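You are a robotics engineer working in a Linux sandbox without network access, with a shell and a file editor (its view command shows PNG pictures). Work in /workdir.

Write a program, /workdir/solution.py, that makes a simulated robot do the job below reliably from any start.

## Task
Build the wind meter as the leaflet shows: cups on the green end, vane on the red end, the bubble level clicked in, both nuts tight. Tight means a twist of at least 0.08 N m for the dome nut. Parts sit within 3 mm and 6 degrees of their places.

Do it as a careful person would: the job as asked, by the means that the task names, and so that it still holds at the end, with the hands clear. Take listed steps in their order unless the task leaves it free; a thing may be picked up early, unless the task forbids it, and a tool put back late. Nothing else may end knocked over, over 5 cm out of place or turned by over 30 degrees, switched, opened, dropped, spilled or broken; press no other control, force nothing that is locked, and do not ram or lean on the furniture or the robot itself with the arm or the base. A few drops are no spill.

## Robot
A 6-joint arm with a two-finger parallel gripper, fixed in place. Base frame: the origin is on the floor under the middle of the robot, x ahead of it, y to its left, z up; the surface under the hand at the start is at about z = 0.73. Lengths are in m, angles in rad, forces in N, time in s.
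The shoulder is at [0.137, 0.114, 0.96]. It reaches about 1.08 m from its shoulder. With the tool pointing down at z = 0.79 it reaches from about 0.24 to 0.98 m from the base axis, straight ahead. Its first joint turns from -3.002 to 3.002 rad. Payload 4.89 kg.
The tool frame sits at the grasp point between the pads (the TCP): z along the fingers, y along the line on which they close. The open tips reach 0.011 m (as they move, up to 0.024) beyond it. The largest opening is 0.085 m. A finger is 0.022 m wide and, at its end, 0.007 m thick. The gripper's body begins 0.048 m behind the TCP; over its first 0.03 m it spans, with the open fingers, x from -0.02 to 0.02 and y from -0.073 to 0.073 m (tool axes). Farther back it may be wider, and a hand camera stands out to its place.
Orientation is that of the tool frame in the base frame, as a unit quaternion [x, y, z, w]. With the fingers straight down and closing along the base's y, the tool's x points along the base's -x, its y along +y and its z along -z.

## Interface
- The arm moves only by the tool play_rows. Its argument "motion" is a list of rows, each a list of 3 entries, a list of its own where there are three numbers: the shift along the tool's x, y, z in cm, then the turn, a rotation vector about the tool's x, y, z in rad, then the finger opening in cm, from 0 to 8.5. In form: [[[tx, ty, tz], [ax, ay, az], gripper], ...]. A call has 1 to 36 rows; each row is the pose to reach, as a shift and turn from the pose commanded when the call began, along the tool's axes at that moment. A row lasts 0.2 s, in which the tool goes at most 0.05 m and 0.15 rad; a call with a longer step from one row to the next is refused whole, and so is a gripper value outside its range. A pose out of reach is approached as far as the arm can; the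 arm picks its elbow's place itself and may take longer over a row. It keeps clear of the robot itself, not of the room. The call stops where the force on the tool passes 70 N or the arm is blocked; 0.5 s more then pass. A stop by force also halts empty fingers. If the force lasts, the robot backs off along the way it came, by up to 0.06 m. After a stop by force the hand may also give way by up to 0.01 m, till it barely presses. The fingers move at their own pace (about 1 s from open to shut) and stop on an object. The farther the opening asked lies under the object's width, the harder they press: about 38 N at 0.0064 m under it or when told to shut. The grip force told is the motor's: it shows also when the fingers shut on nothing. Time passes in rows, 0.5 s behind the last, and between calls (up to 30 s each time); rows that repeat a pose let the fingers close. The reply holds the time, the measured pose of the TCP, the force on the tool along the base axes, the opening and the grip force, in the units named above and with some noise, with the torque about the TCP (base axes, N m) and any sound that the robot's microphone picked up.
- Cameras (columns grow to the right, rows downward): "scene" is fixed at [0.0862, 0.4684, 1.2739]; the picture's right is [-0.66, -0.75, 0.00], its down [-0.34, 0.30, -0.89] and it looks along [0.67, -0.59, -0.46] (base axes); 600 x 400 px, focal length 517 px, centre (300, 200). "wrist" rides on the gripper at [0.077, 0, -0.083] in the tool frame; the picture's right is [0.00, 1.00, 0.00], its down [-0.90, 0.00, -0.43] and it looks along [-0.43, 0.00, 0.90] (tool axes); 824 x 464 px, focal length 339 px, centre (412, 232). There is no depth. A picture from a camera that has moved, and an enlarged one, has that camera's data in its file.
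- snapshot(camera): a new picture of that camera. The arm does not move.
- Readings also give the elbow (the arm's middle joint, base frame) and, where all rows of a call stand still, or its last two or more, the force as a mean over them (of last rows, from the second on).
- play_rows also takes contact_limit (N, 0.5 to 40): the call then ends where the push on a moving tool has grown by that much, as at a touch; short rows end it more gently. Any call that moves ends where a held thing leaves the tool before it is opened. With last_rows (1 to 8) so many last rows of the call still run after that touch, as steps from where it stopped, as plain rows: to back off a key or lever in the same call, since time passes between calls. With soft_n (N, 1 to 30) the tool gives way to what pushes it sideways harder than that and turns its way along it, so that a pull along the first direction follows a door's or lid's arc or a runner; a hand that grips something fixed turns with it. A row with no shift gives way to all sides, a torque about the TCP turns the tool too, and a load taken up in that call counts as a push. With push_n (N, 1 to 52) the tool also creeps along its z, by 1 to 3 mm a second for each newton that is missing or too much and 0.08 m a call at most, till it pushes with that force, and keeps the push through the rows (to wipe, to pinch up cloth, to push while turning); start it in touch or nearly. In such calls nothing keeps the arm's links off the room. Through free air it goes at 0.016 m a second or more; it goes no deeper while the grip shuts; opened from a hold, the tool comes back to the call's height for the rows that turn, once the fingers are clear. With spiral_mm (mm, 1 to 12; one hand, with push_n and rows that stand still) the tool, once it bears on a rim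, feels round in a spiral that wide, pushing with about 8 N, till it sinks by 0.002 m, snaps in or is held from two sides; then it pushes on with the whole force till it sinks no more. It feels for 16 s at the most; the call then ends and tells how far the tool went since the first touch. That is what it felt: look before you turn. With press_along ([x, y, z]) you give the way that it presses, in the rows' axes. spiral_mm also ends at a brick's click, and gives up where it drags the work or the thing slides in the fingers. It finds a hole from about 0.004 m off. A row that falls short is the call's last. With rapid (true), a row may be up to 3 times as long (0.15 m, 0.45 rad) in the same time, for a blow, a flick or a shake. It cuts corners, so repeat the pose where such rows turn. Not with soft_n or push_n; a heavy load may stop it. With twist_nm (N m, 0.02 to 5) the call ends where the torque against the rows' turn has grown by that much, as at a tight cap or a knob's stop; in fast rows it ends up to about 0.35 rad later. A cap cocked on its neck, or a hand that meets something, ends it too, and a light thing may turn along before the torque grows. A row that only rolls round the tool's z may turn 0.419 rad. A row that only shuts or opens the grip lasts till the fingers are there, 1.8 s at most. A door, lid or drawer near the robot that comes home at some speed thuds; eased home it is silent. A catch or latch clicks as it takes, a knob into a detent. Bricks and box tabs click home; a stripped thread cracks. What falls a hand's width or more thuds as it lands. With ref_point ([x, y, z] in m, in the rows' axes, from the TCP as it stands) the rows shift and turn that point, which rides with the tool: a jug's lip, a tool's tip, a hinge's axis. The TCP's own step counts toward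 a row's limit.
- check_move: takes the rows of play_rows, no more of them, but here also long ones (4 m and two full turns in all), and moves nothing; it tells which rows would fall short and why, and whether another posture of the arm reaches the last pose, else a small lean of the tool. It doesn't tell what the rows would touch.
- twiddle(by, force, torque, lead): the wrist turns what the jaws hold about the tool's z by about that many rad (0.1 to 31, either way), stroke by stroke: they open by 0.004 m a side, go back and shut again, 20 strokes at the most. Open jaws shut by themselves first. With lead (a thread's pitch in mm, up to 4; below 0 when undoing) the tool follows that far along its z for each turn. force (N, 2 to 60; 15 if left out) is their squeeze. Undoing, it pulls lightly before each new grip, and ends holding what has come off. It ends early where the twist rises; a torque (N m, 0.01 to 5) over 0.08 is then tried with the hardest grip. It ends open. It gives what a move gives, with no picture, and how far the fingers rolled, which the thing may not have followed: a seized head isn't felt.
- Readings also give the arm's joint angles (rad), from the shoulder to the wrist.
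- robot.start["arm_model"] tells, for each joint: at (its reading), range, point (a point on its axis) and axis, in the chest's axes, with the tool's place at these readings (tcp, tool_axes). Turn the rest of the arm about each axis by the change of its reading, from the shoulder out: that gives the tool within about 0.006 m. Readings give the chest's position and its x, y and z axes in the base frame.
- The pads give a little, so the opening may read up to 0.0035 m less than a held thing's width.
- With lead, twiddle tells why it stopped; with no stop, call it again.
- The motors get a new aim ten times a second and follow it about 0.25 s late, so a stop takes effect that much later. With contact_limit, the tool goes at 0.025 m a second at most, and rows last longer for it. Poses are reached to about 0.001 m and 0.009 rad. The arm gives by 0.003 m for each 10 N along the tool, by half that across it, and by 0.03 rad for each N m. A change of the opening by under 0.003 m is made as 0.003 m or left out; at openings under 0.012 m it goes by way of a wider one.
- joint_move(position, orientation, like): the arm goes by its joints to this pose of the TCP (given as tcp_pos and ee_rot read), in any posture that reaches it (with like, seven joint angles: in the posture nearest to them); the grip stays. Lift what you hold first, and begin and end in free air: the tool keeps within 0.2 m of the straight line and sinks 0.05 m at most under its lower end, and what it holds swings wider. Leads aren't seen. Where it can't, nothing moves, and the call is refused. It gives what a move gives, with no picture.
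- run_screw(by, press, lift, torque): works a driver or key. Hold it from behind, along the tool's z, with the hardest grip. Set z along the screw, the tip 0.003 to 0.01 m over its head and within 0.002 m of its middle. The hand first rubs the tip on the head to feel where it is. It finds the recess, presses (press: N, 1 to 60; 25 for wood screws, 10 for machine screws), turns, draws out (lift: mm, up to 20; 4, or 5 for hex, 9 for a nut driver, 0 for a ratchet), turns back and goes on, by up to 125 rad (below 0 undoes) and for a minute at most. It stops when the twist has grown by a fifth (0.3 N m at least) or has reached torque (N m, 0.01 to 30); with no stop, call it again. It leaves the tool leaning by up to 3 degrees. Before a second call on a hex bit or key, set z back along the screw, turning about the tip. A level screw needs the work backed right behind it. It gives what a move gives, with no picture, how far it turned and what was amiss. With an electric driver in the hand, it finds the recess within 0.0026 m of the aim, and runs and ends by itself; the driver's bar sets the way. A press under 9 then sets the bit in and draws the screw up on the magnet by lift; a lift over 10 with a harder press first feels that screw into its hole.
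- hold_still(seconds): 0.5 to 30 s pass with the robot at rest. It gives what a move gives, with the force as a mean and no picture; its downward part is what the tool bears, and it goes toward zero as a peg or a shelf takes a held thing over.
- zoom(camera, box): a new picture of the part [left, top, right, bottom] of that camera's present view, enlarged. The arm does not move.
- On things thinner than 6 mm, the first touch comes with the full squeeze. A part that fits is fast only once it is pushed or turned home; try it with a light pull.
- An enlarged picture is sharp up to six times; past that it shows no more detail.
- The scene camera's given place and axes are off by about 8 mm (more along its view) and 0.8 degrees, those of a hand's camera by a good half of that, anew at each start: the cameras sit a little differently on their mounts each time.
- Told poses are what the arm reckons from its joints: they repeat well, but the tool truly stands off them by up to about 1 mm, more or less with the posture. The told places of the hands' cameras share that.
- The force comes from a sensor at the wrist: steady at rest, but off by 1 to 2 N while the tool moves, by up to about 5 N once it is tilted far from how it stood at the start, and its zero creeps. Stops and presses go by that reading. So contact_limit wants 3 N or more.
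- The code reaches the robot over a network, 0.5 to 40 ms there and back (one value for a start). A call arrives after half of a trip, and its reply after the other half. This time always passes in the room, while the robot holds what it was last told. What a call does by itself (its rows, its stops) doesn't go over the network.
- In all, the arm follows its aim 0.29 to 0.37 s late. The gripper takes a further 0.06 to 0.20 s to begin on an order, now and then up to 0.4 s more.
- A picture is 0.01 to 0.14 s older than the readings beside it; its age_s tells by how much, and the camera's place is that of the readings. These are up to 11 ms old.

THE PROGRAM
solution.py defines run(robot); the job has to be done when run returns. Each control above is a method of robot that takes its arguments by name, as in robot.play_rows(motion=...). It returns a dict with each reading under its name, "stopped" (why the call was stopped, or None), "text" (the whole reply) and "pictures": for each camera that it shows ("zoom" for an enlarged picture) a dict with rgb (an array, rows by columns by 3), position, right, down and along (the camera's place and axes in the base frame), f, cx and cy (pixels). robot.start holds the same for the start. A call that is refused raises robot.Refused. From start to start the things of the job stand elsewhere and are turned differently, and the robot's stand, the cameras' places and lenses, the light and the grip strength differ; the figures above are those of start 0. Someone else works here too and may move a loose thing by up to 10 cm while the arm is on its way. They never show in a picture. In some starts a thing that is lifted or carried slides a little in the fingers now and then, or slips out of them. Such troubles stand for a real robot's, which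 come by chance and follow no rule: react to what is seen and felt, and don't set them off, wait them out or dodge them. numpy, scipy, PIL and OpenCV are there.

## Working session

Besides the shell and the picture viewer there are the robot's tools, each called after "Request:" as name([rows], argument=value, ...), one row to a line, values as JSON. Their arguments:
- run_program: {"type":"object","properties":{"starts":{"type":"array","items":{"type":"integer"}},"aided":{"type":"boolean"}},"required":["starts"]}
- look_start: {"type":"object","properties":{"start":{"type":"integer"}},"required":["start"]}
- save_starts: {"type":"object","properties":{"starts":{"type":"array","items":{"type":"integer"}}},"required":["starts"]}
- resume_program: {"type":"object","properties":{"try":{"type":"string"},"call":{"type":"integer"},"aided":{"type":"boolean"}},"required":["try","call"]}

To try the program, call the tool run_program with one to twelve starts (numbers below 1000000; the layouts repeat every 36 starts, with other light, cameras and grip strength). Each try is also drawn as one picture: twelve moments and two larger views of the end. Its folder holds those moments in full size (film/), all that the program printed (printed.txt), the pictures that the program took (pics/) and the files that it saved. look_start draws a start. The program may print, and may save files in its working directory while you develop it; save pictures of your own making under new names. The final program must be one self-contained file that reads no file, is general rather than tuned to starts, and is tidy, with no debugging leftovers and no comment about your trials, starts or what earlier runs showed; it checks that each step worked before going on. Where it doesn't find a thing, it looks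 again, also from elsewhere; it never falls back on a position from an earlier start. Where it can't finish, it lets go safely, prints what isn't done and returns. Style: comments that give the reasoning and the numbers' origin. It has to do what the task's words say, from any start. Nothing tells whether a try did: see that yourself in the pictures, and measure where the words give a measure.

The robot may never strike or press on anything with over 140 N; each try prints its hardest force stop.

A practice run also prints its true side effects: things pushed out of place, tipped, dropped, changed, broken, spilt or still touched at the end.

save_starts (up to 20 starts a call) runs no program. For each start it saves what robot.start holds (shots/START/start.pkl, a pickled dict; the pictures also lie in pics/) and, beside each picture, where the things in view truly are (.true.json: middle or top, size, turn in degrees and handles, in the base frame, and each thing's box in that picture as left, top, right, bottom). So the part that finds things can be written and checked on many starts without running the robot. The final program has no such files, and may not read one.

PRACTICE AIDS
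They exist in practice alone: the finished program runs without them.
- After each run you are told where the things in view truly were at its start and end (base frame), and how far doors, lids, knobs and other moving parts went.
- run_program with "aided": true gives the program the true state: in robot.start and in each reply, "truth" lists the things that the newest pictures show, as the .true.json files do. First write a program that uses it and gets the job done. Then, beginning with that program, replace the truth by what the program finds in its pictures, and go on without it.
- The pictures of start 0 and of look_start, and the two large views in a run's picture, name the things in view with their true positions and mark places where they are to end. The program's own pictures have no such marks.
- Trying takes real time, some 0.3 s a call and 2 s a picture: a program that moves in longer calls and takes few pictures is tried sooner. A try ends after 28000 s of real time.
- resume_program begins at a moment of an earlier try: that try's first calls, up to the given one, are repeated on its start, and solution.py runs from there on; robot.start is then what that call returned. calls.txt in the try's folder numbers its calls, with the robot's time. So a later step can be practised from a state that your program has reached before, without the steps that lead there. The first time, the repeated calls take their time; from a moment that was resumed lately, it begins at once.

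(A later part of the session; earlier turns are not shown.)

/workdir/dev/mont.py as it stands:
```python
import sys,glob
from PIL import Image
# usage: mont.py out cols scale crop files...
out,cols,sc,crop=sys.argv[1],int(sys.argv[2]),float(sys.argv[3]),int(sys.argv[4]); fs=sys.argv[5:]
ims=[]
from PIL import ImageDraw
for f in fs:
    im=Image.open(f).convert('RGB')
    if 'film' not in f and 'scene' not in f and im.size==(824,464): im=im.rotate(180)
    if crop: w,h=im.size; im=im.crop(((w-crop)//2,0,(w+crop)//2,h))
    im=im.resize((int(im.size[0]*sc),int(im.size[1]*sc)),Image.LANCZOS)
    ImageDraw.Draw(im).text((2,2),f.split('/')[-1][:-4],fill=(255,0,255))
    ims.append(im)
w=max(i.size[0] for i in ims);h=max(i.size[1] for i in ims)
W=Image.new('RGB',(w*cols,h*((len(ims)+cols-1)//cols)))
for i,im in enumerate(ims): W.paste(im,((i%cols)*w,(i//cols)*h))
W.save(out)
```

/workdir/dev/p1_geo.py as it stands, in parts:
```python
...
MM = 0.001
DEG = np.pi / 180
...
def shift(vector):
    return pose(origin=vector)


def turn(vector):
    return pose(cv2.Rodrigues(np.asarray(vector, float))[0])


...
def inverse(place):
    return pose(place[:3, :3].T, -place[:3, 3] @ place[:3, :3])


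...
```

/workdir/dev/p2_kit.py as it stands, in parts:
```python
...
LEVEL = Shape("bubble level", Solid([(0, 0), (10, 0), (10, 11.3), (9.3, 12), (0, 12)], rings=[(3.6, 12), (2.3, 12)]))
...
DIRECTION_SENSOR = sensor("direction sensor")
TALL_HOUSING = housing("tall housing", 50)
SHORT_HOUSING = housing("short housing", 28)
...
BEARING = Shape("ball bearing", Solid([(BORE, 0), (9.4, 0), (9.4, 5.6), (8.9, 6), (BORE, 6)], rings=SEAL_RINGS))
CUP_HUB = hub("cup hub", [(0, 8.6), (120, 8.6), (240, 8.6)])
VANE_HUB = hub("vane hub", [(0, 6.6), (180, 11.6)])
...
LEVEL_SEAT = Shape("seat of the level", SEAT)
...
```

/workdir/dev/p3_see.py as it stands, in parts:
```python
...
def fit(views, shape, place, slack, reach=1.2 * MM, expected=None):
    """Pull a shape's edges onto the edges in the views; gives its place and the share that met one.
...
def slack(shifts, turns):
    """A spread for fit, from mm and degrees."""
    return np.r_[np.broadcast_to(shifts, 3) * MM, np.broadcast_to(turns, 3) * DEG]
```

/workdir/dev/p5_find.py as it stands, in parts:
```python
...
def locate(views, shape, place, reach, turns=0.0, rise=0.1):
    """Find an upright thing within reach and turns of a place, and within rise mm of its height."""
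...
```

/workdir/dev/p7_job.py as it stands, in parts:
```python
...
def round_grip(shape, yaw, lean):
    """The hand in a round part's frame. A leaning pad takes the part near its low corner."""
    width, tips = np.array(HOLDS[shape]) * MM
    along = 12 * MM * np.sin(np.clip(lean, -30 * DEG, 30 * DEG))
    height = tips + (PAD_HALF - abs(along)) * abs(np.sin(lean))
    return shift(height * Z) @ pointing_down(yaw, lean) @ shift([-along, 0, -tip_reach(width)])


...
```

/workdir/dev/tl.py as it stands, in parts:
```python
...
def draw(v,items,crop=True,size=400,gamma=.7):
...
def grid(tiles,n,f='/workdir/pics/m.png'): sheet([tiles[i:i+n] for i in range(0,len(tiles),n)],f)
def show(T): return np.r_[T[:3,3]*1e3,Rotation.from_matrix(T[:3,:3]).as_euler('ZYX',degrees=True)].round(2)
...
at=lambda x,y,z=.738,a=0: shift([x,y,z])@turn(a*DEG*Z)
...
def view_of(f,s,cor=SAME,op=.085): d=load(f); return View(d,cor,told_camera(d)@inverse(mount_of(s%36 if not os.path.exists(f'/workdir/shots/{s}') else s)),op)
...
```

Request:
run_program(starts=[0,16])

```text
start 0: the program crashed; ended at 71 s after 24 calls; force stops 0; side effects: none; picture: runs/010_start0/film.png
truly, at the start (base frame, m): cross arm on its foot middle [0.768, -0.125, 0.806], turned -90.0 degrees; speed sensor middle [0.67, 0.191, 0.742], turned 94.0 degrees; tall housing middle [0.61, 0.115, 0.763], turned 170.0 degrees; ball bearing middle [0.653, 0.055, 0.752], turned -90.0 degrees; cup hub middle [0.861, -0.017, 0.749], turned 176.0 degrees; wind cup middle [0.839, 0.267, 0.744], turned 168.0 degrees; wind cup middle [0.8, 0.126, 0.764], turned 90.0 degrees; wind cup middle [0.738, 0.126, 0.764], turned 90.0 degrees; direction sensor middle [0.911, -0.152, 0.742], turned 79.0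 degrees; short housing middle [0.603, -0.113, 0.752], turned -30.0 degrees; ball bearing middle [0.653, -0.305, 0.752], turned -90.0 degrees; vane hub middle [0.672, -0.397, 0.749], turned -54.0 degrees; vane tail middle [0.756, -0.39, 0.783], turned -90.0 degrees; vane pointer middle [0.831, -0.367, 0.761], turned -90.0 degrees; dome nut middle [0.598, 0.217, 0.747], turned 125.0 degrees; dome nut middle [0.579, -0.266, 0.747], turned 99.0 degrees
truly, at the end (base frame, m): cross arm on its foot middle [0.768, -0.125, 0.806], turned -90.0 degrees; speed sensor middle [0.67, 0.191, 0.742], turned 94.0 degrees; tall housing middle [0.61, 0.115, 0.763], turned 170.0 degrees; ball bearing middle [0.653, 0.055, 0.752], turned -90.0 degrees; cup hub middle [0.861, -0.017, 0.749], turned 176.0 degrees; wind cup middle [0.839, 0.267, 0.744], turned 168.0 degrees; wind cup middle [0.8, 0.126, 0.764], turned 90.0 degrees; wind cup middle [0.738, 0.126, 0.764], turned 90.0 degrees; direction sensor middle [0.911, -0.152, 0.742], turned 79.0 degrees; short housing middle [0.603, -0.113, 0.752], turned -30.0 degrees; ball bearing middle [0.653, -0.305, 0.752], turned -90.0 degrees; vane hub middle [0.672, -0.397, 0.749], turned -54.0 degrees; vane tail middle [0.756, -0.39, 0.783], turned -90.0 degrees; vane pointer middle [0.831, -0.367, 0.761], turned -90.0 degrees; dome nut middle [0.598, 0.217, 0.747], turned 125.0 degrees; dome nut middle [0.579, -0.266, 0.747], turned 99.0 degrees
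      [1 play_rows] joints allow a turn about the tool's z of: [3.84, -2.269]
      [3 play_rows] joints allow a turn about the tool's z of: [3.491, -2.443]
      [5 play_rows] joints allow a turn about the tool's z of: [2.967, -2.967]
      [7 play_rows] joints allow a turn about the tool's z of: [2.967, -2.967]
      [9 play_rows] joints allow a turn about the tool's z of: [3.316, -2.618]
      [11 play_rows] joints allow a turn about the tool's z of: [3.665, -2.269]
   stock 22 [('dome nut', np.float64(0.3)), ('speed sen', np.float64(0.3))]
      [13 play_rows] joints allow a turn about the tool's z of: [2.967, -2.967]
   calibration view 0 0 0.78 [652.7  57.2 749.    0.1   0.   -0. ]
      [15 play_rows] joints allow a turn about the tool's z of: [2.967, -2.967]
   calibration view 0 25 0.73 [652.8  57.2 749.4   0.1   0.   -0. ]
      [17 play_rows] joints allow a turn about the tool's z of: [3.316, -2.618]
   calibration view 0 -25 0.84 [652.4  57.4 748.6   0.1   0.    0. ]
      [19 play_rows] joints allow a turn about the tool's z of: [1.745, -4.189]
   calibration view -80 0 0.76 [654.7  54.9 749.5   0.1   0.    0. ]
      [21 play_rows] joints allow a turn about the tool's z of: [0.873, -5.061]
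   calibration view -150 -10 0.9 [654.4  53.3 750.4   0.1   0.   -0. ]
      [23 play_rows] joints allow a turn about the tool's z of: [1.571, -4.538]
   calibration view -80 20 0.64 [655.4  55.1 749.6   0.1   0.   -0. ]
Traceback (most recent call last):
  File "solution.py", line 1406, in run
    job.prepare()
    ~~~~~~~~~~~^^
  File "solution.py", line 1246, in prepare
    if self.calibrate_on(bearing, views):
       ~~~~~~~~~~~~~~~~~^^^^^^^^^^^^^^^^
  File "solution.py", line 1165, in calibrate_on
    self.go(hand)
    ~~~~~~~^^^^^^
  File "solution.py", line 1056, in go
    path = self.route(goal, arm.width if self.held else opening)
  File "solution.py", line 1049, in route
    raise Trouble("there is no free way for the arm")
<run_path>.Trouble: there is no free way for the arm

start 16: the program ran to its end; ended at 382 s after 215 calls; force stops 0; side effects: none; picture: runs/010_start16/film.png
truly, at the start (base frame, m): cross arm on its foot middle [0.768, -0.075, 0.806], turned -90.0 degrees; speed sensor middle [0.683, 0.057, 0.742], turned -139.0 degrees; tall housing middle [0.9, -0.074, 0.763], turned 89.0 degrees; ball bearing middle [0.653, 0.105, 0.752], turned -90.0 degrees; cup hub middle [0.686, 0.296, 0.749], turned 32.0 degrees; wind cup middle [0.942, 0.214, 0.739], turned 54.0 degrees; wind cup middle [0.828, 0.209, 0.747], turned 124.0 degrees; wind cup middle [0.738, 0.176, 0.764], turned 90.0 degrees; direction sensor middle [0.924, -0.162, 0.742], turned -174.0 degrees; short housing middle [0.858, 0.038, 0.752], turned 90.0 degrees; ball bearing middle [0.653, -0.255, 0.752], turned -90.0 degrees; vane hub middle [0.603, -0.389, 0.749], turned 27.0 degrees; vane tail middle [0.756, -0.34, 0.783], turned -90.0 degrees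; vane pointer middle [0.831, -0.317, 0.761], turned -90.0 degrees; dome nut middle [0.604, 0.297, 0.747], turned -77.0 degrees; dome nut middle [0.583, -0.258, 0.747], turned -132.0 degrees
truly, at the end (base frame, m): cross arm on its foot middle [0.768, -0.075, 0.806], turned -90.0 degrees; speed sensor middle [0.683, 0.057, 0.742], turned -139.0 degrees; tall housing middle [0.9, -0.074, 0.763], turned 89.0 degrees; cup hub middle [0.768, 0.041, 0.89], turned 30.0 degrees; wind cup middle [0.942, 0.214, 0.739], turned 54.0 degrees; wind cup middle [0.828, 0.209, 0.746], turned 124.0 degrees; wind cup middle [0.738, 0.176, 0.764], turned 90.0 degrees; short housing middle [0.768, -0.189, 0.804], turned 45.0 degrees; vane hub middle [0.768, -0.191, 0.868], turned -90.0 degrees; vane tail middle [0.756, -0.34, 0.783], turned -90.0 degrees; vane pointer middle [0.831, -0.317, 0.761], turned -90.0 degrees; dome nut middle [0.604, 0.297, 0.747], turned -77.0 degrees; dome nut middle [0.583, -0.258, 0.747], turned -132.0 degrees; bubble level middle [0.768, -0.075, 0.797], turned -128.0 degrees; vane holder middle [0.793, -0.318, 0.75], turned -90.0 degrees; right bearing peg middle [0.653, -0.255, 0.745], turned -90.0 degrees
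s the tool got
      [189 play_rows] joints allow a turn about the tool's z of: [3.142, -2.793]
   TOUCH at entry [ 0.6  0.4 36.7  0.3 -0.4  0.2] [ 0.4  -0.02  0.64]
      [190 play_rows] joints allow a turn about the tool's z of: [3.142, -2.793]
      [191 play_rows] joints allow a turn about the tool's z of: [3.142, -2.793]
## vane hub call 191 t 347.1
   grip 8.8 [   0.     0.    25.2 -135.     0.  -180. ]
      [192 play_rows] joints allow a turn about the tool's z of: [4.887, -1.047]
      [194 play_rows] joints allow a turn about the tool's z of: [5.061, -0.873]
   seen vane hub 0.71 [ 602.6 -388.7  737.2   26.6   -0.    -0. ]
      [196 play_rows] joints allow a turn about the tool's z of: [5.061, -0.873]
      [197 play_rows] joints allow a turn about the tool's z of: [5.061, -0.873]
      [198 play_rows] joints allow a turn about the tool's z of: [5.061, -0.873]
      [199 play_rows] joints allow a turn about the tool's z of: [5.061, -0.873]
   took 41.6 [-0.05  0.4   0.01] [-0.2 -1.8  0.9 -0.3 -0.1 -0.2]
      [200 play_rows] joints allow a turn about the tool's z of: [5.061, -0.873]
   in hand 0.74 [ 0.9 -0.7 -0.1  0.5 -0.2 -0.1] 41.6
      [202 play_rows] joints allow a turn about the tool's z of: [2.618, -3.316]
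   goal 0.84 [ 767.2 -190.8  851.5  -90.    -0.     0. ]
   goal 0.84 [ 767.2 -190.8  851.5  -90.    -0.     0. ]
      [204 play_rows] joints allow a turn about the tool's z of: [2.618, -3.316]
   in hand 0.66 [ 1.1 -0.2 -0.3  2.1  0.   0.2] 41.2
      [206 play_rows] joints allow a turn about the tool's z of: [2.618, -3.316]
      [207 play_rows] joints allow a turn about the tool's z of: [2.618, -3.316]
      [208 play_rows] joints allow a turn about the tool's z of: [2.618, -3.316]
      [209 play_rows] joints allow a turn about the tool's z of: [2.618, -3.316]
   over [ 0.3  0.5 36.6  0.3  0.   0.3] [0.09 0.43 7.34]
      [210 play_rows] joints allow a turn about the tool's z of: [2.618, -3.316] | stopped in row 4: the force on the tool changed by as much as was asked; the commanded pose now lies on the row's line, as far along as the tool got
      [211 play_rows] joints allow a turn about the tool's z of: [2.618, -3.316]
   TOUCH at entry [ 0.3  0.2 36.8  0.2 -0.   0.2] [ 0.66 -0.54  2.34]
      [212 play_rows] joints allow a turn about the tool's z of: [2.618, -3.316]
      [213 play_rows] joints allow a turn about the tool's z of: [2.618, -3.316]
      [214 play_rows] joints allow a turn about the tool's z of: [2.269, -3.665]
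```

```bash
cd /workdir; grep -v "joints allow a turn about the tool's z of: [^|]*$" runs/010_start16/printed.txt | sed "s/joints allow[^|]*|//; s/the force on the tool changed.*/CONTACT/" | cut -c1-200; ls runs/010_start16
```

```text
   stock 22 [('bubble le', np.float64(0.44)), ('speed sen', np.float64(0.43)), ('dome nut', np.float64(0.4)), ('dome nut', np.float64(0.32))]
   calibration view 0 0 0.76 [663.7 107.8 743.9  -0.    0.    0. ]
   calibration view 0 25 0.69 [663.8 106.8 746.5  -0.    0.   -0. ]
   calibration view 0 -25 0.83 [658.7 107.2 739.9  -0.   -0.    0. ]
   calibration view -80 0 0.78 [655.6  96.9 743.3  -0.    0.    0. ]
   calibration view -150 -10 0.24 [650.1 100.5 744.1  -0.    0.    0. ]
   calibration view -80 20 0.72 [656.9  94.9 745.8  -0.   -0.    0. ]
   calibration view 80 20 0.6 [653.2 115.7 746.8  -0.   -0.    0. ]
   calibration view 80 0 0.71 [652.3 114.9 742.3  -0.    0.    0. ]
   calibration [ -0.8  -2.8 -17.8  -0.1  -0.4   0.2] 0.05
   stock 22 [('cup rack', np.float64(0.43)), ('speed sen', np.float64(0.44)), ('bubble le', np.float64(0.37))]
## bubble level call 29 t 82.3
   grip 8.5 [  0.    0.   29.6 180.    0.  180. ]
   seen bubble level 0.79 [583.6 189.3 737.5  -0.    0.    0. ]
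   took 19.6 [ 0.18  0.35 -0.13] [-0.9 -0.2 -0.5 -0.2 -0.1  0.1]
   in hand 0.64 [-0.   0.1 -0.1  0.   0.   0.1] 19.6
   goal 0.62 [768.1 -75.  738.  -90.   -0.    0. ]
   goal 0.31 [769.  -73.3 738.  -90.   -0.    0. ]
   goal 0.34 [768.9 -73.1 737.9 -90.   -0.    0. ]
   in hand 0.58 [-1.5 -0.6 -0.  -0.   0.  -0. ] 19.6
   over [ 0.2  0.   7.1 -0.3 -0.2  0.1] [0.42 0.64 0.36]
      [48 play_rows]  stopped in row 5: CONTACT
   TOUCH at entry [ 0.1 -0.1  6.2 -0.3 -0.2  0.1] [0.22 0.93 0.38]
## speed sensor call 51 t 144.0
   grip 4.6 [ -6.7   0.   27.9 180.   30.  180. ]
TROUBLE there is no free way for the arm
## direction sensor call 51 t 144.0
   grip 7.6 [  0.    0.   25.6 165.    0.  180. ]
   seen direction sensor 0.88 [ 923.8 -161.6  737.1   -0.     0.    -0. ]
   took 26.4 [-0.15  0.53  0.6 ] [-0.3 -0.8 -0.4  0.   0.2  0.1]
   in hand 0.85 [-0.5 -0.5 -0.3  0.   0.2  0.1] 26.4
   goal 0.79 [ 767.7 -189.4  851.6  -90.    -0.     0. ]
   goal 0.84 [ 767.7 -189.6  851.6  -90.    -0.     0. ]
   goal 0.73 [ 767.7 -189.6  851.4  -90.    -0.     0. ]
   in hand 0.86 [ 0.5 -0.2 -0.1 -0.   0.2  0. ] 26.4
   over [ 0.6  0.  66.4 -0.  -0.1  0.2] [ 0.05  0.41 -0.02]
   near [ 0.8 -0.2  5.2 -0.  -0.1  0.2] [-0.08  0.45  0.09]
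      [73 play_rows]  stopped in row 7: CONTACT
   seated [ 1.  -0.1  0.6 -0.  -0.1  0.2] [0.31 0.61 0.01]
   press [ 1.1 -0.1  0.5 -0.  -0.2  0.3] [0.3  0.58 2.4 ]
   press [ 1.1 -0.1  0.4 -0.  -0.2  0.3] [-0.25  0.77  4.44]
   press [ 1.2 -0.2  0.4 -0.  -0.2  0.3] [-0.71  0.95  6.43]
   eased [ 1.2 -0.2  1.5 -0.  -0.1  0.2] [ 0.32  0.58 -0.16]
   pulled [ 1.1 -0.4  5.9 -0.  -0.1  0.2] [ 0.17  0.19 -0.31]
      [85 play_rows]  stopped in row 7: CONTACT
   back [ 1.2 -0.2  0.5 -0.  -0.1  0.2] [0.27 0.73 0.46]
## tall housing call 88 t 201.1
   grip 9.9 [  0.    0.   48.8 165.    0.  180. ]
TROUBLE the tall housing is not where it was
## short housing call 90 t 204.0
   grip 9.6 [   0.     0.    25.7 -165.     0.  -180. ]
   seen short housing 0.54 [857.8  38.4 737.3  -0.   -0.    0. ]
   took 36.9 [0.21 0.01 1.06] [-0.5 -0.3 -0.6  0.  -0.2  0.3]
   in hand 0.54 [ 0.  -0.1 -0.3 -0.  -0.2  0.1] 36.9
   goal 0.84 [ 768.  -189.8  851.4  -90.    -0.     0. ]
   goal 0.85 [ 768.  -189.8  851.4  -90.    -0.     0. ]
   in hand 0.5 [ 0.4 -0.1 -0.1 -0.  -0.1  0. ] 36.9
   over [-0.1 -0.1 66.2 -0.  -0.1  0.1] [ 0.22  0.29 -0.62]
   near [ 0.2 -0.1  5.  -0.  -0.1  0.1] [-0.1   0.41 -0.41]
      [111 play_rows]  stopped in row 8: CONTACT
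   seated [ 0.3 -0.1  0.8 -0.  -0.1  0.1] [0.32 0.81 0.29]
   press [ 0.3 -0.1  0.8 -0.  -0.2  0.1] [0.13 0.84 2.34]
   press [ 0.3 -0.1  0.7 -0.  -0.2  0.1] [-0.54  1.15  4.46]
   press [ 0.5  0.   0.6 -0.  -0.2  0.1] [-1.    1.35  6.25]
   eased [ 0.6  0.3  1.7 -0.  -0.1  0.2] [ 0.16  0.39 -0.34]
   pulled [ 0.4  0.1  5.5 -0.  -0.1  0.2] [ 0.21  0.29 -0.72]
      [123 play_rows]  stopped in row 9: CONTACT
   back [ 0.5 -0.2  0.8 -0.  -0.1  0.2] [0.06 0.23 0.22]
## ball bearing call 126 t 256.4
   grip 9.9 [  0.    0.   24.2 180.    0.  180. ]
   seen ball bearing 0.72 [652.7 105.3 748.   -0.    0.   -0. ]
   took 18.8 [ 0.31  0.41 -0.1 ] [-0.4 -0.1 -0.3 -0.  -0.  -0. ]
   in hand 0.78 [-0.3 -0.2  0.   0.  -0.1 -0. ] 18.8
   goal 0.68 [766.9  40.3 873.6 -90.   -0.    0. ]
   goal 0.69 [767.3  40.3 873.6 -90.   -0.    0. ]
   goal 0.72 [767.3  40.3 873.  -90.    0.    0. ]
   in hand 0.79 [ 0.8  0.3  0.1  0.  -0.1 -0. ] 18.8
   over [ 0.3  0.4 41.8 -0.  -0.   0.2] [-0.07  0.32 -0.27]
      [146 play_rows]  stopped in row 7: CONTACT
   TOUCH at entry [ 0.5  0.1 38.  -0.  -0.   0.2] [0.35 0.01 0.04]
## ball bearing call 149 t 286.7
   grip 5.8 [   0.     0.    24.2  150.     0.  -180. ]
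   seen ball bearing 0.79 [ 652.7 -254.5  748.5   -0.     0.     0. ]
   took 18.8 [ 0.08 -0.16  0.48] [ 0.3  0.1 -0.2 -0.1  0.1  0.1]
   in hand 0.8 [ 0.1  0.  -0.1  0.  -0.1 -0. ] 18.8
   goal 0.85 [ 768.2 -189.7  851.5  -90.    -0.     0. ]
   goal 0.85 [ 768.2 -189.7  851.5  -90.    -0.     0. ]
   in hand 0.82 [-0.   0.2 -0.1  0.  -0.1 -0. ] 18.8
   over [-0.3  0.4 42.1 -0.2  0.2 -0.1] [ 0.28  0.15 -0.44]
      [166 play_rows]  stopped in row 8: CONTACT
   TOUCH at entry [-0.3  0.4 37.8 -0.2  0.2 -0.1] [0.48 0.28 0.22]
## cup hub call 169 t 316.0
   grip 9.8 [   0.     0.    25.2  150.     0.  -180. ]
   seen cup hub 0.76 [685.5 296.4 737.2  31.8   0.    0. ]
   took 42.0 [-0.53 -0.03 -0.08] [ 0.2  0.2  0.7 -0.2  0.   0.2]
   in hand 0.78 [ 0.7  0.  -0.2 -0.  -0.1 -0. ] 42.0
   goal 0.79 [768.3  41.2 873.  -90.    0.    0. ]
   goal 0.78 [768.3  41.2 873.  -90.    0.    0. ]
   in hand 0.76 [-0.2  0.  -0.4  0.1  0.1  0. ] 42.0
   over [ 0.1 -0.1 36.8  0.3 -0.4  0.2] [-2.29  1.54  8.31]
      [188 play_rows]  stopped in row 5: CONTACT
   TOUCH at entry [ 0.6  0.4 36.7  0.3 -0.4  0.2] [ 0.4  -0.02  0.64]
## vane hub call 191 t 347.1
   grip 8.8 [   0.     0.    25.2 -135.     0.  -180. ]
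   seen vane hub 0.71 [ 602.6 -388.7  737.2   26.6   -0.    -0. ]
   took 41.6 [-0.05  0.4   0.01] [-0.2 -1.8  0.9 -0.3 -0.1 -0.2]
   in hand 0.74 [ 0.9 -0.7 -0.1  0.5 -0.2 -0.1] 41.6
   goal 0.84 [ 767.2 -190.8  851.5  -90.    -0.     0. ]
   goal 0.84 [ 767.2 -190.8  851.5  -90.    -0.     0. ]
   in hand 0.66 [ 1.1 -0.2 -0.3  2.1  0.   0.2] 41.2
   over [ 0.3  0.5 36.6  0.3  0.   0.3] [0.09 0.43 7.34]
      [210 play_rows]  stopped in row 4: CONTACT
   TOUCH at entry [ 0.3  0.2 36.8  0.2 -0.   0.2] [ 0.66 -0.54  2.34]
calls.txt
film
film.png
pics
printed.txt
solution.py
```

View /workdir/runs/010_start16/film.png

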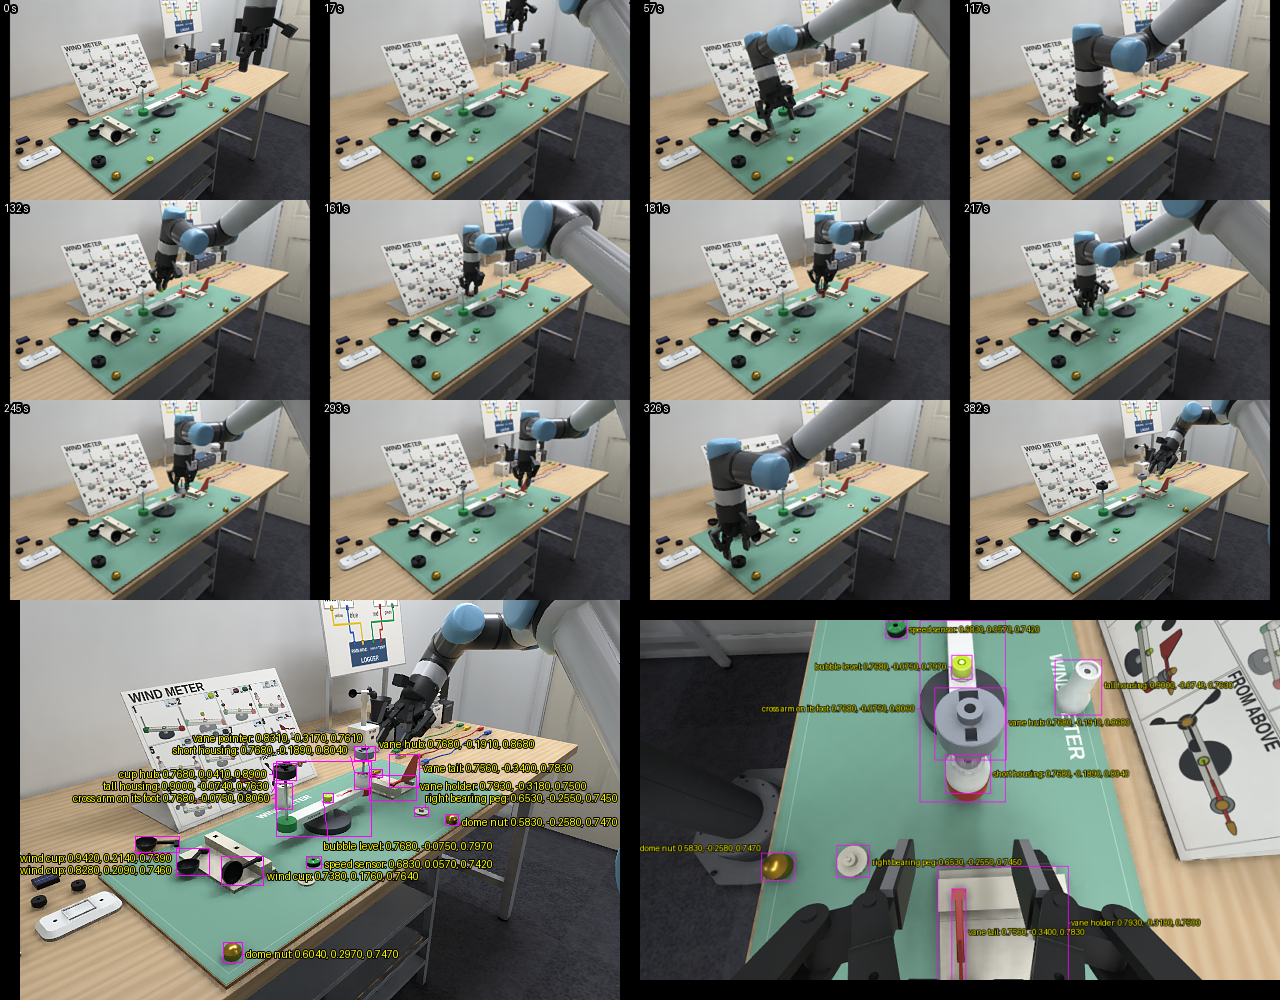

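```bash
cd /workdir; ls runs/010_start16/pics/*zoom.png | sed 's/.*pics.//; s/_zoom.png//' | tr '\n' ' '; P=runs/010_start16/pics; python dev/mont.py pics/m.png 4 0.75 620 $P/039_zoom.png $P/041_zoom.png $P/043_zoom.png $P/045_zoom.png $P/136_zoom.png $P/142_zoom.png $P/181_zoom.png $P/203_zoom.png
```

```text
002 005 007 010 012 015 018 020 023 025 028 030 034 036 039 041 048 051 053 055 065 067 074 076 078 081 107 109 111 118 120 122 149 151 157 159 162 164 174 176 182 184 186 195 197 204 206 208 219 221 227 230 232 242 Traceback (most recent call last):
  File "/workdir/dev/mont.py", line 8, in <module>
    im=Image.open(f).convert('RGB')
       ~~~~~~~~~~^^^
    fp = builtins.open(filename, "rb")
FileNotFoundError: [Errno 2] No such file or directory: 'runs/010_start16/pics/043_zoom.png'
```

```bash
cd /workdir; P=runs/010_start16/pics; python dev/mont.py pics/m.png 4 0.75 620 $(for n in 048 051 053 055 081 164 204 230; do echo $P/${n}_zoom.png; done)
```

```text
(no output)
```

View /workdir/pics/m.png

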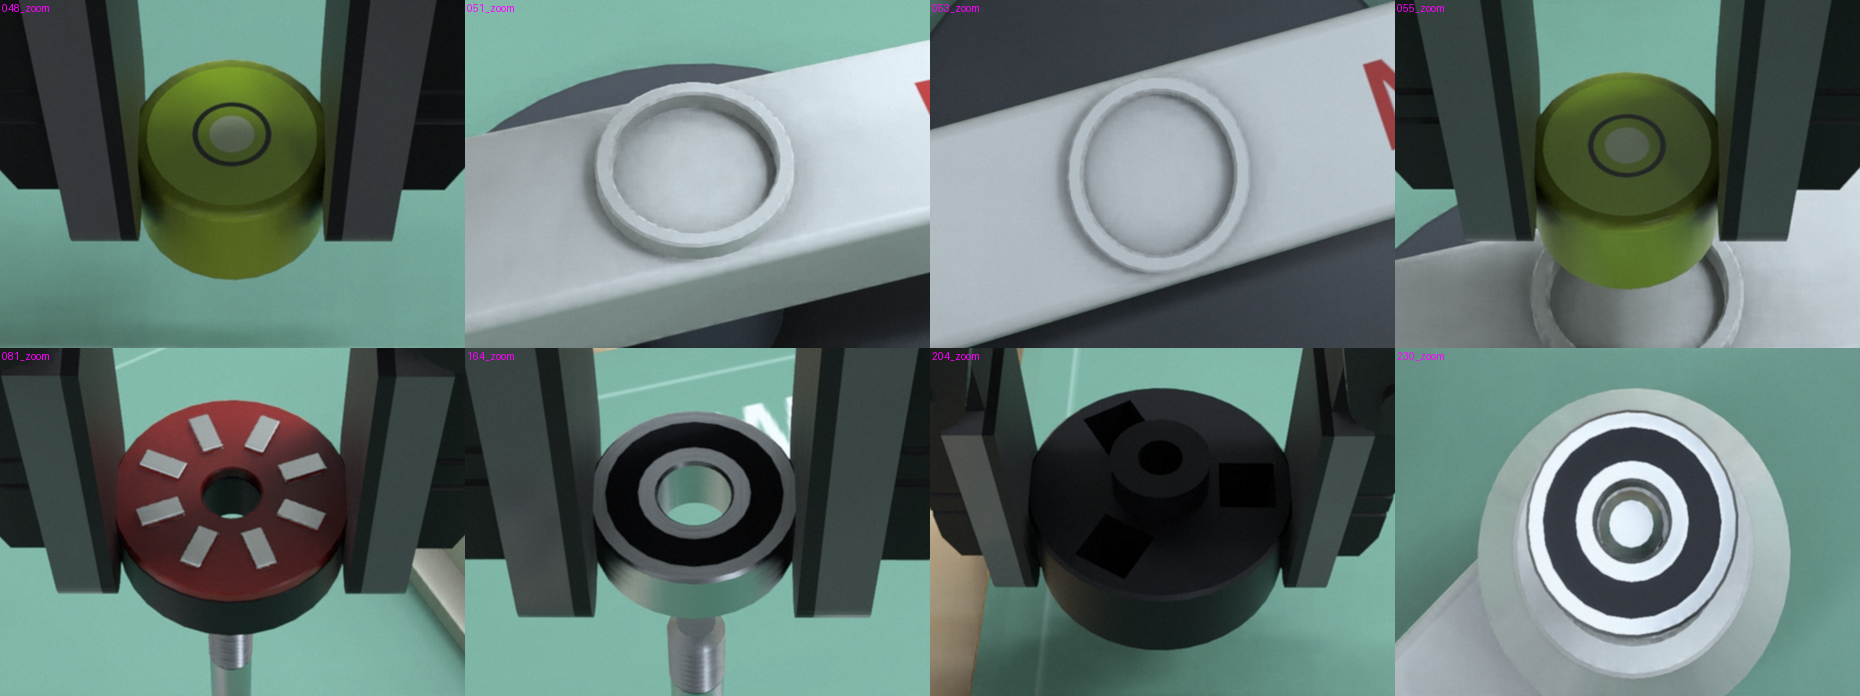

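```bash
cd /workdir; cat > dev/t10.py <<'E'
exec(open('/workdir/dev/tl.py').read())
cor=shift(np.array([-.8,-2.8,-17.8])*MM)@turn(.2*DEG*X)@turn(-.4*DEG*Y)@turn(-.1*DEG*Z)
for sh,ns,w in ((LEVEL,(48,55),20),(DIRECTION_SENSOR,(74,81),27),(SHORT_HOUSING,(118,122),38),(BEARING,(157,164,182,186),18.8),(CUP_HUB,(204,208),42),(VANE_HUB,(227,232),42)):
    for n in ns:
        v=view_of(f'/workdir/runs/010_start16/pics/{n:03}_zoom.png',16,cor,(w-.4)*MM)
        T=v.hand@inverse(round_grip(sh,0,0))
        T,m=locate([v],sh,T,3*MM,{CUP_HUB:60*DEG,VANE_HUB:np.pi}.get(sh,0)); tr=2 if sh in (CUP_HUB,VANE_HUB) else .01
        o=[]
        for sl in (slack([3,3,.01],[.01,.01,tr]),slack(4,[.01,.01,tr]),slack(4,[3,3,tr])):
            U,m=fit([v],sh,T,sl); U,m=fit([v],sh,U,sl,.6*MM); L=inverse(v.hand)@U; o.append(f'{(L[:3,3]*1e3).round(2)} {(L[:2,2]/DEG).round(1)} {m:.2f}')
        print(sh.name[:8],n,*o)
E
python dev/t10.py
```

```text
bubble l 48 [ 1.11  0.21 29.65] [-0. -0.] 0.66 [-0.88  0.09 32.05] [-0. -0.] 0.70 [-0.95  0.09 32.03] [1.2 0. ] 0.74
bubble l 55 [ 2.75  0.2  29.63] [-0. -0.] 0.58 [-0.82  0.1  33.91] [-0. -0.] 0.70 [-0.81  0.16 33.85] [ 0.7 -1.1] 0.70
directio 74 [ 0.32  0.08 25.64] [-0. -0.] 0.86 [-0.21  0.04 26.44] [-0. -0.] 0.85 [ 0.03  0.03 26.17] [-0.7  0.9] 0.87
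directio 81 [ 0.32  0.06 25.68] [-0. -0.] 0.85 [-0.22  0.05 26.43] [-0. -0.] 0.86 [ 0.08  0.03 26.1 ] [-0.8  0.4] 0.86
short ho 118 [ 1.05 -0.   25.88] [-0.  0.] 0.47 [ 0.27  0.03 26.67] [ 0. -0.] 0.53 [ 0.22  0.12 26.63] [ 0.3 -0.3] 0.53
short ho 122 [ 1.16  0.01 25.81] [-0.  0.] 0.43 [ 0.17  0.05 26.79] [ 0. -0.] 0.50 [ 0.1   0.13 26.67] [ 0.6 -0.3] 0.49
ball bea 157 [ 0.14  0.07 24.16] [0. 0.] 0.78 [ 0.28  0.07 23.97] [0. 0.] 0.78 [-0.03  0.07 24.31] [0.7 0.1] 0.80
ball bea 164 [ 0.13  0.07 24.16] [0. 0.] 0.79 [ 0.26  0.07 24.  ] [0. 0.] 0.79 [-0.03  0.07 24.31] [0.6 0. ] 0.80
ball bea 182 [-0.37  0.05 24.19] [ 0. -0.] 0.80 [-0.65  0.05 24.58] [0. 0.] 0.80 [-0.99  0.08 24.95] [ 0.8 -0.2] 0.80
ball bea 186 [-0.37  0.05 24.19] [ 0. -0.] 0.82 [-0.55  0.06 24.43] [ 0. -0.] 0.81 [-0.93  0.08 24.86] [ 0.8 -0.2] 0.82
cup hub 204 [-1.03  0.05 25.15] [ 0. -0.] 0.80 [-0.82  0.05 24.91] [ 0. -0.] 0.77 [-1.15  0.08 25.2 ] [ 0.3 -0.1] 0.80
cup hub 208 [-1.04  0.05 25.16] [ 0. -0.] 0.77 [-0.84  0.04 24.93] [ 0. -0.] 0.76 [-1.2   0.08 25.22] [ 0.4 -0.1] 0.80
vane hub 227 [-0.35  0.16 25.07] [0. 0.] 0.73 [ 0.03  0.16 24.6 ] [0. 0.] 0.75 [-0.14  0.04 24.76] [0.1 0.4] 0.76
vane hub 232 [-0.96 -0.04 25.13] [0. 0.] 0.71 [-0.57 -0.06 24.71] [0. 0.] 0.65 [-1.13 -0.03 25.19] [ 0.6 -0. ] 0.72
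```

```bash
cd /workdir; cat > dev/t11.py <<'E'
exec(open('/workdir/dev/tl.py').read())
cor=shift(np.array([-.8,-2.8,-17.8])*MM)@turn(.2*DEG*X)@turn(-.4*DEG*Y)@turn(-.1*DEG*Z)
V=lambda n,w=.085: view_of(f'/workdir/runs/010_start16/pics/{n:03}_zoom.png',16,cor,w)
t=[]
for sh,ns,T in ((TALL_HOUSING,(107,),at(.9,-.074)),(SHORT_HOUSING,(109,111),at(.8578,.0384)),(LEVEL,(39,41),at(.5836,.1893)),(LEVEL_SEAT,(53,),at(.768,-.075))):
    vs=[V(n) for n in ns]; T,m=locate(vs,sh,T,2*MM,rise=2); print(show(T),m,[round(fit([v],sh,T,slack(.1,.01))[1],2) for v in vs])
    t+=[draw(v,[(sh,T)],size=560) for v in vs]
grid(t,3)
E
python dev/t11.py
```

```text
[899.73 -73.66 736.72  -0.    -0.    -0.  ] 0.4257389848587494 [np.float64(0.43)]
[857.82  38.29 737.3    0.    -0.    -0.  ] 0.5341096194318862 [np.float64(0.61), np.float64(0.51)]
[583.64 189.22 737.43   0.     0.     0.  ] 0.7945746942929166 [np.float64(0.8), np.float64(0.8)]
[767.77 -74.82 738.22  -0.     0.     0.  ] 0.6816390946032111 [np.float64(0.68)]
```

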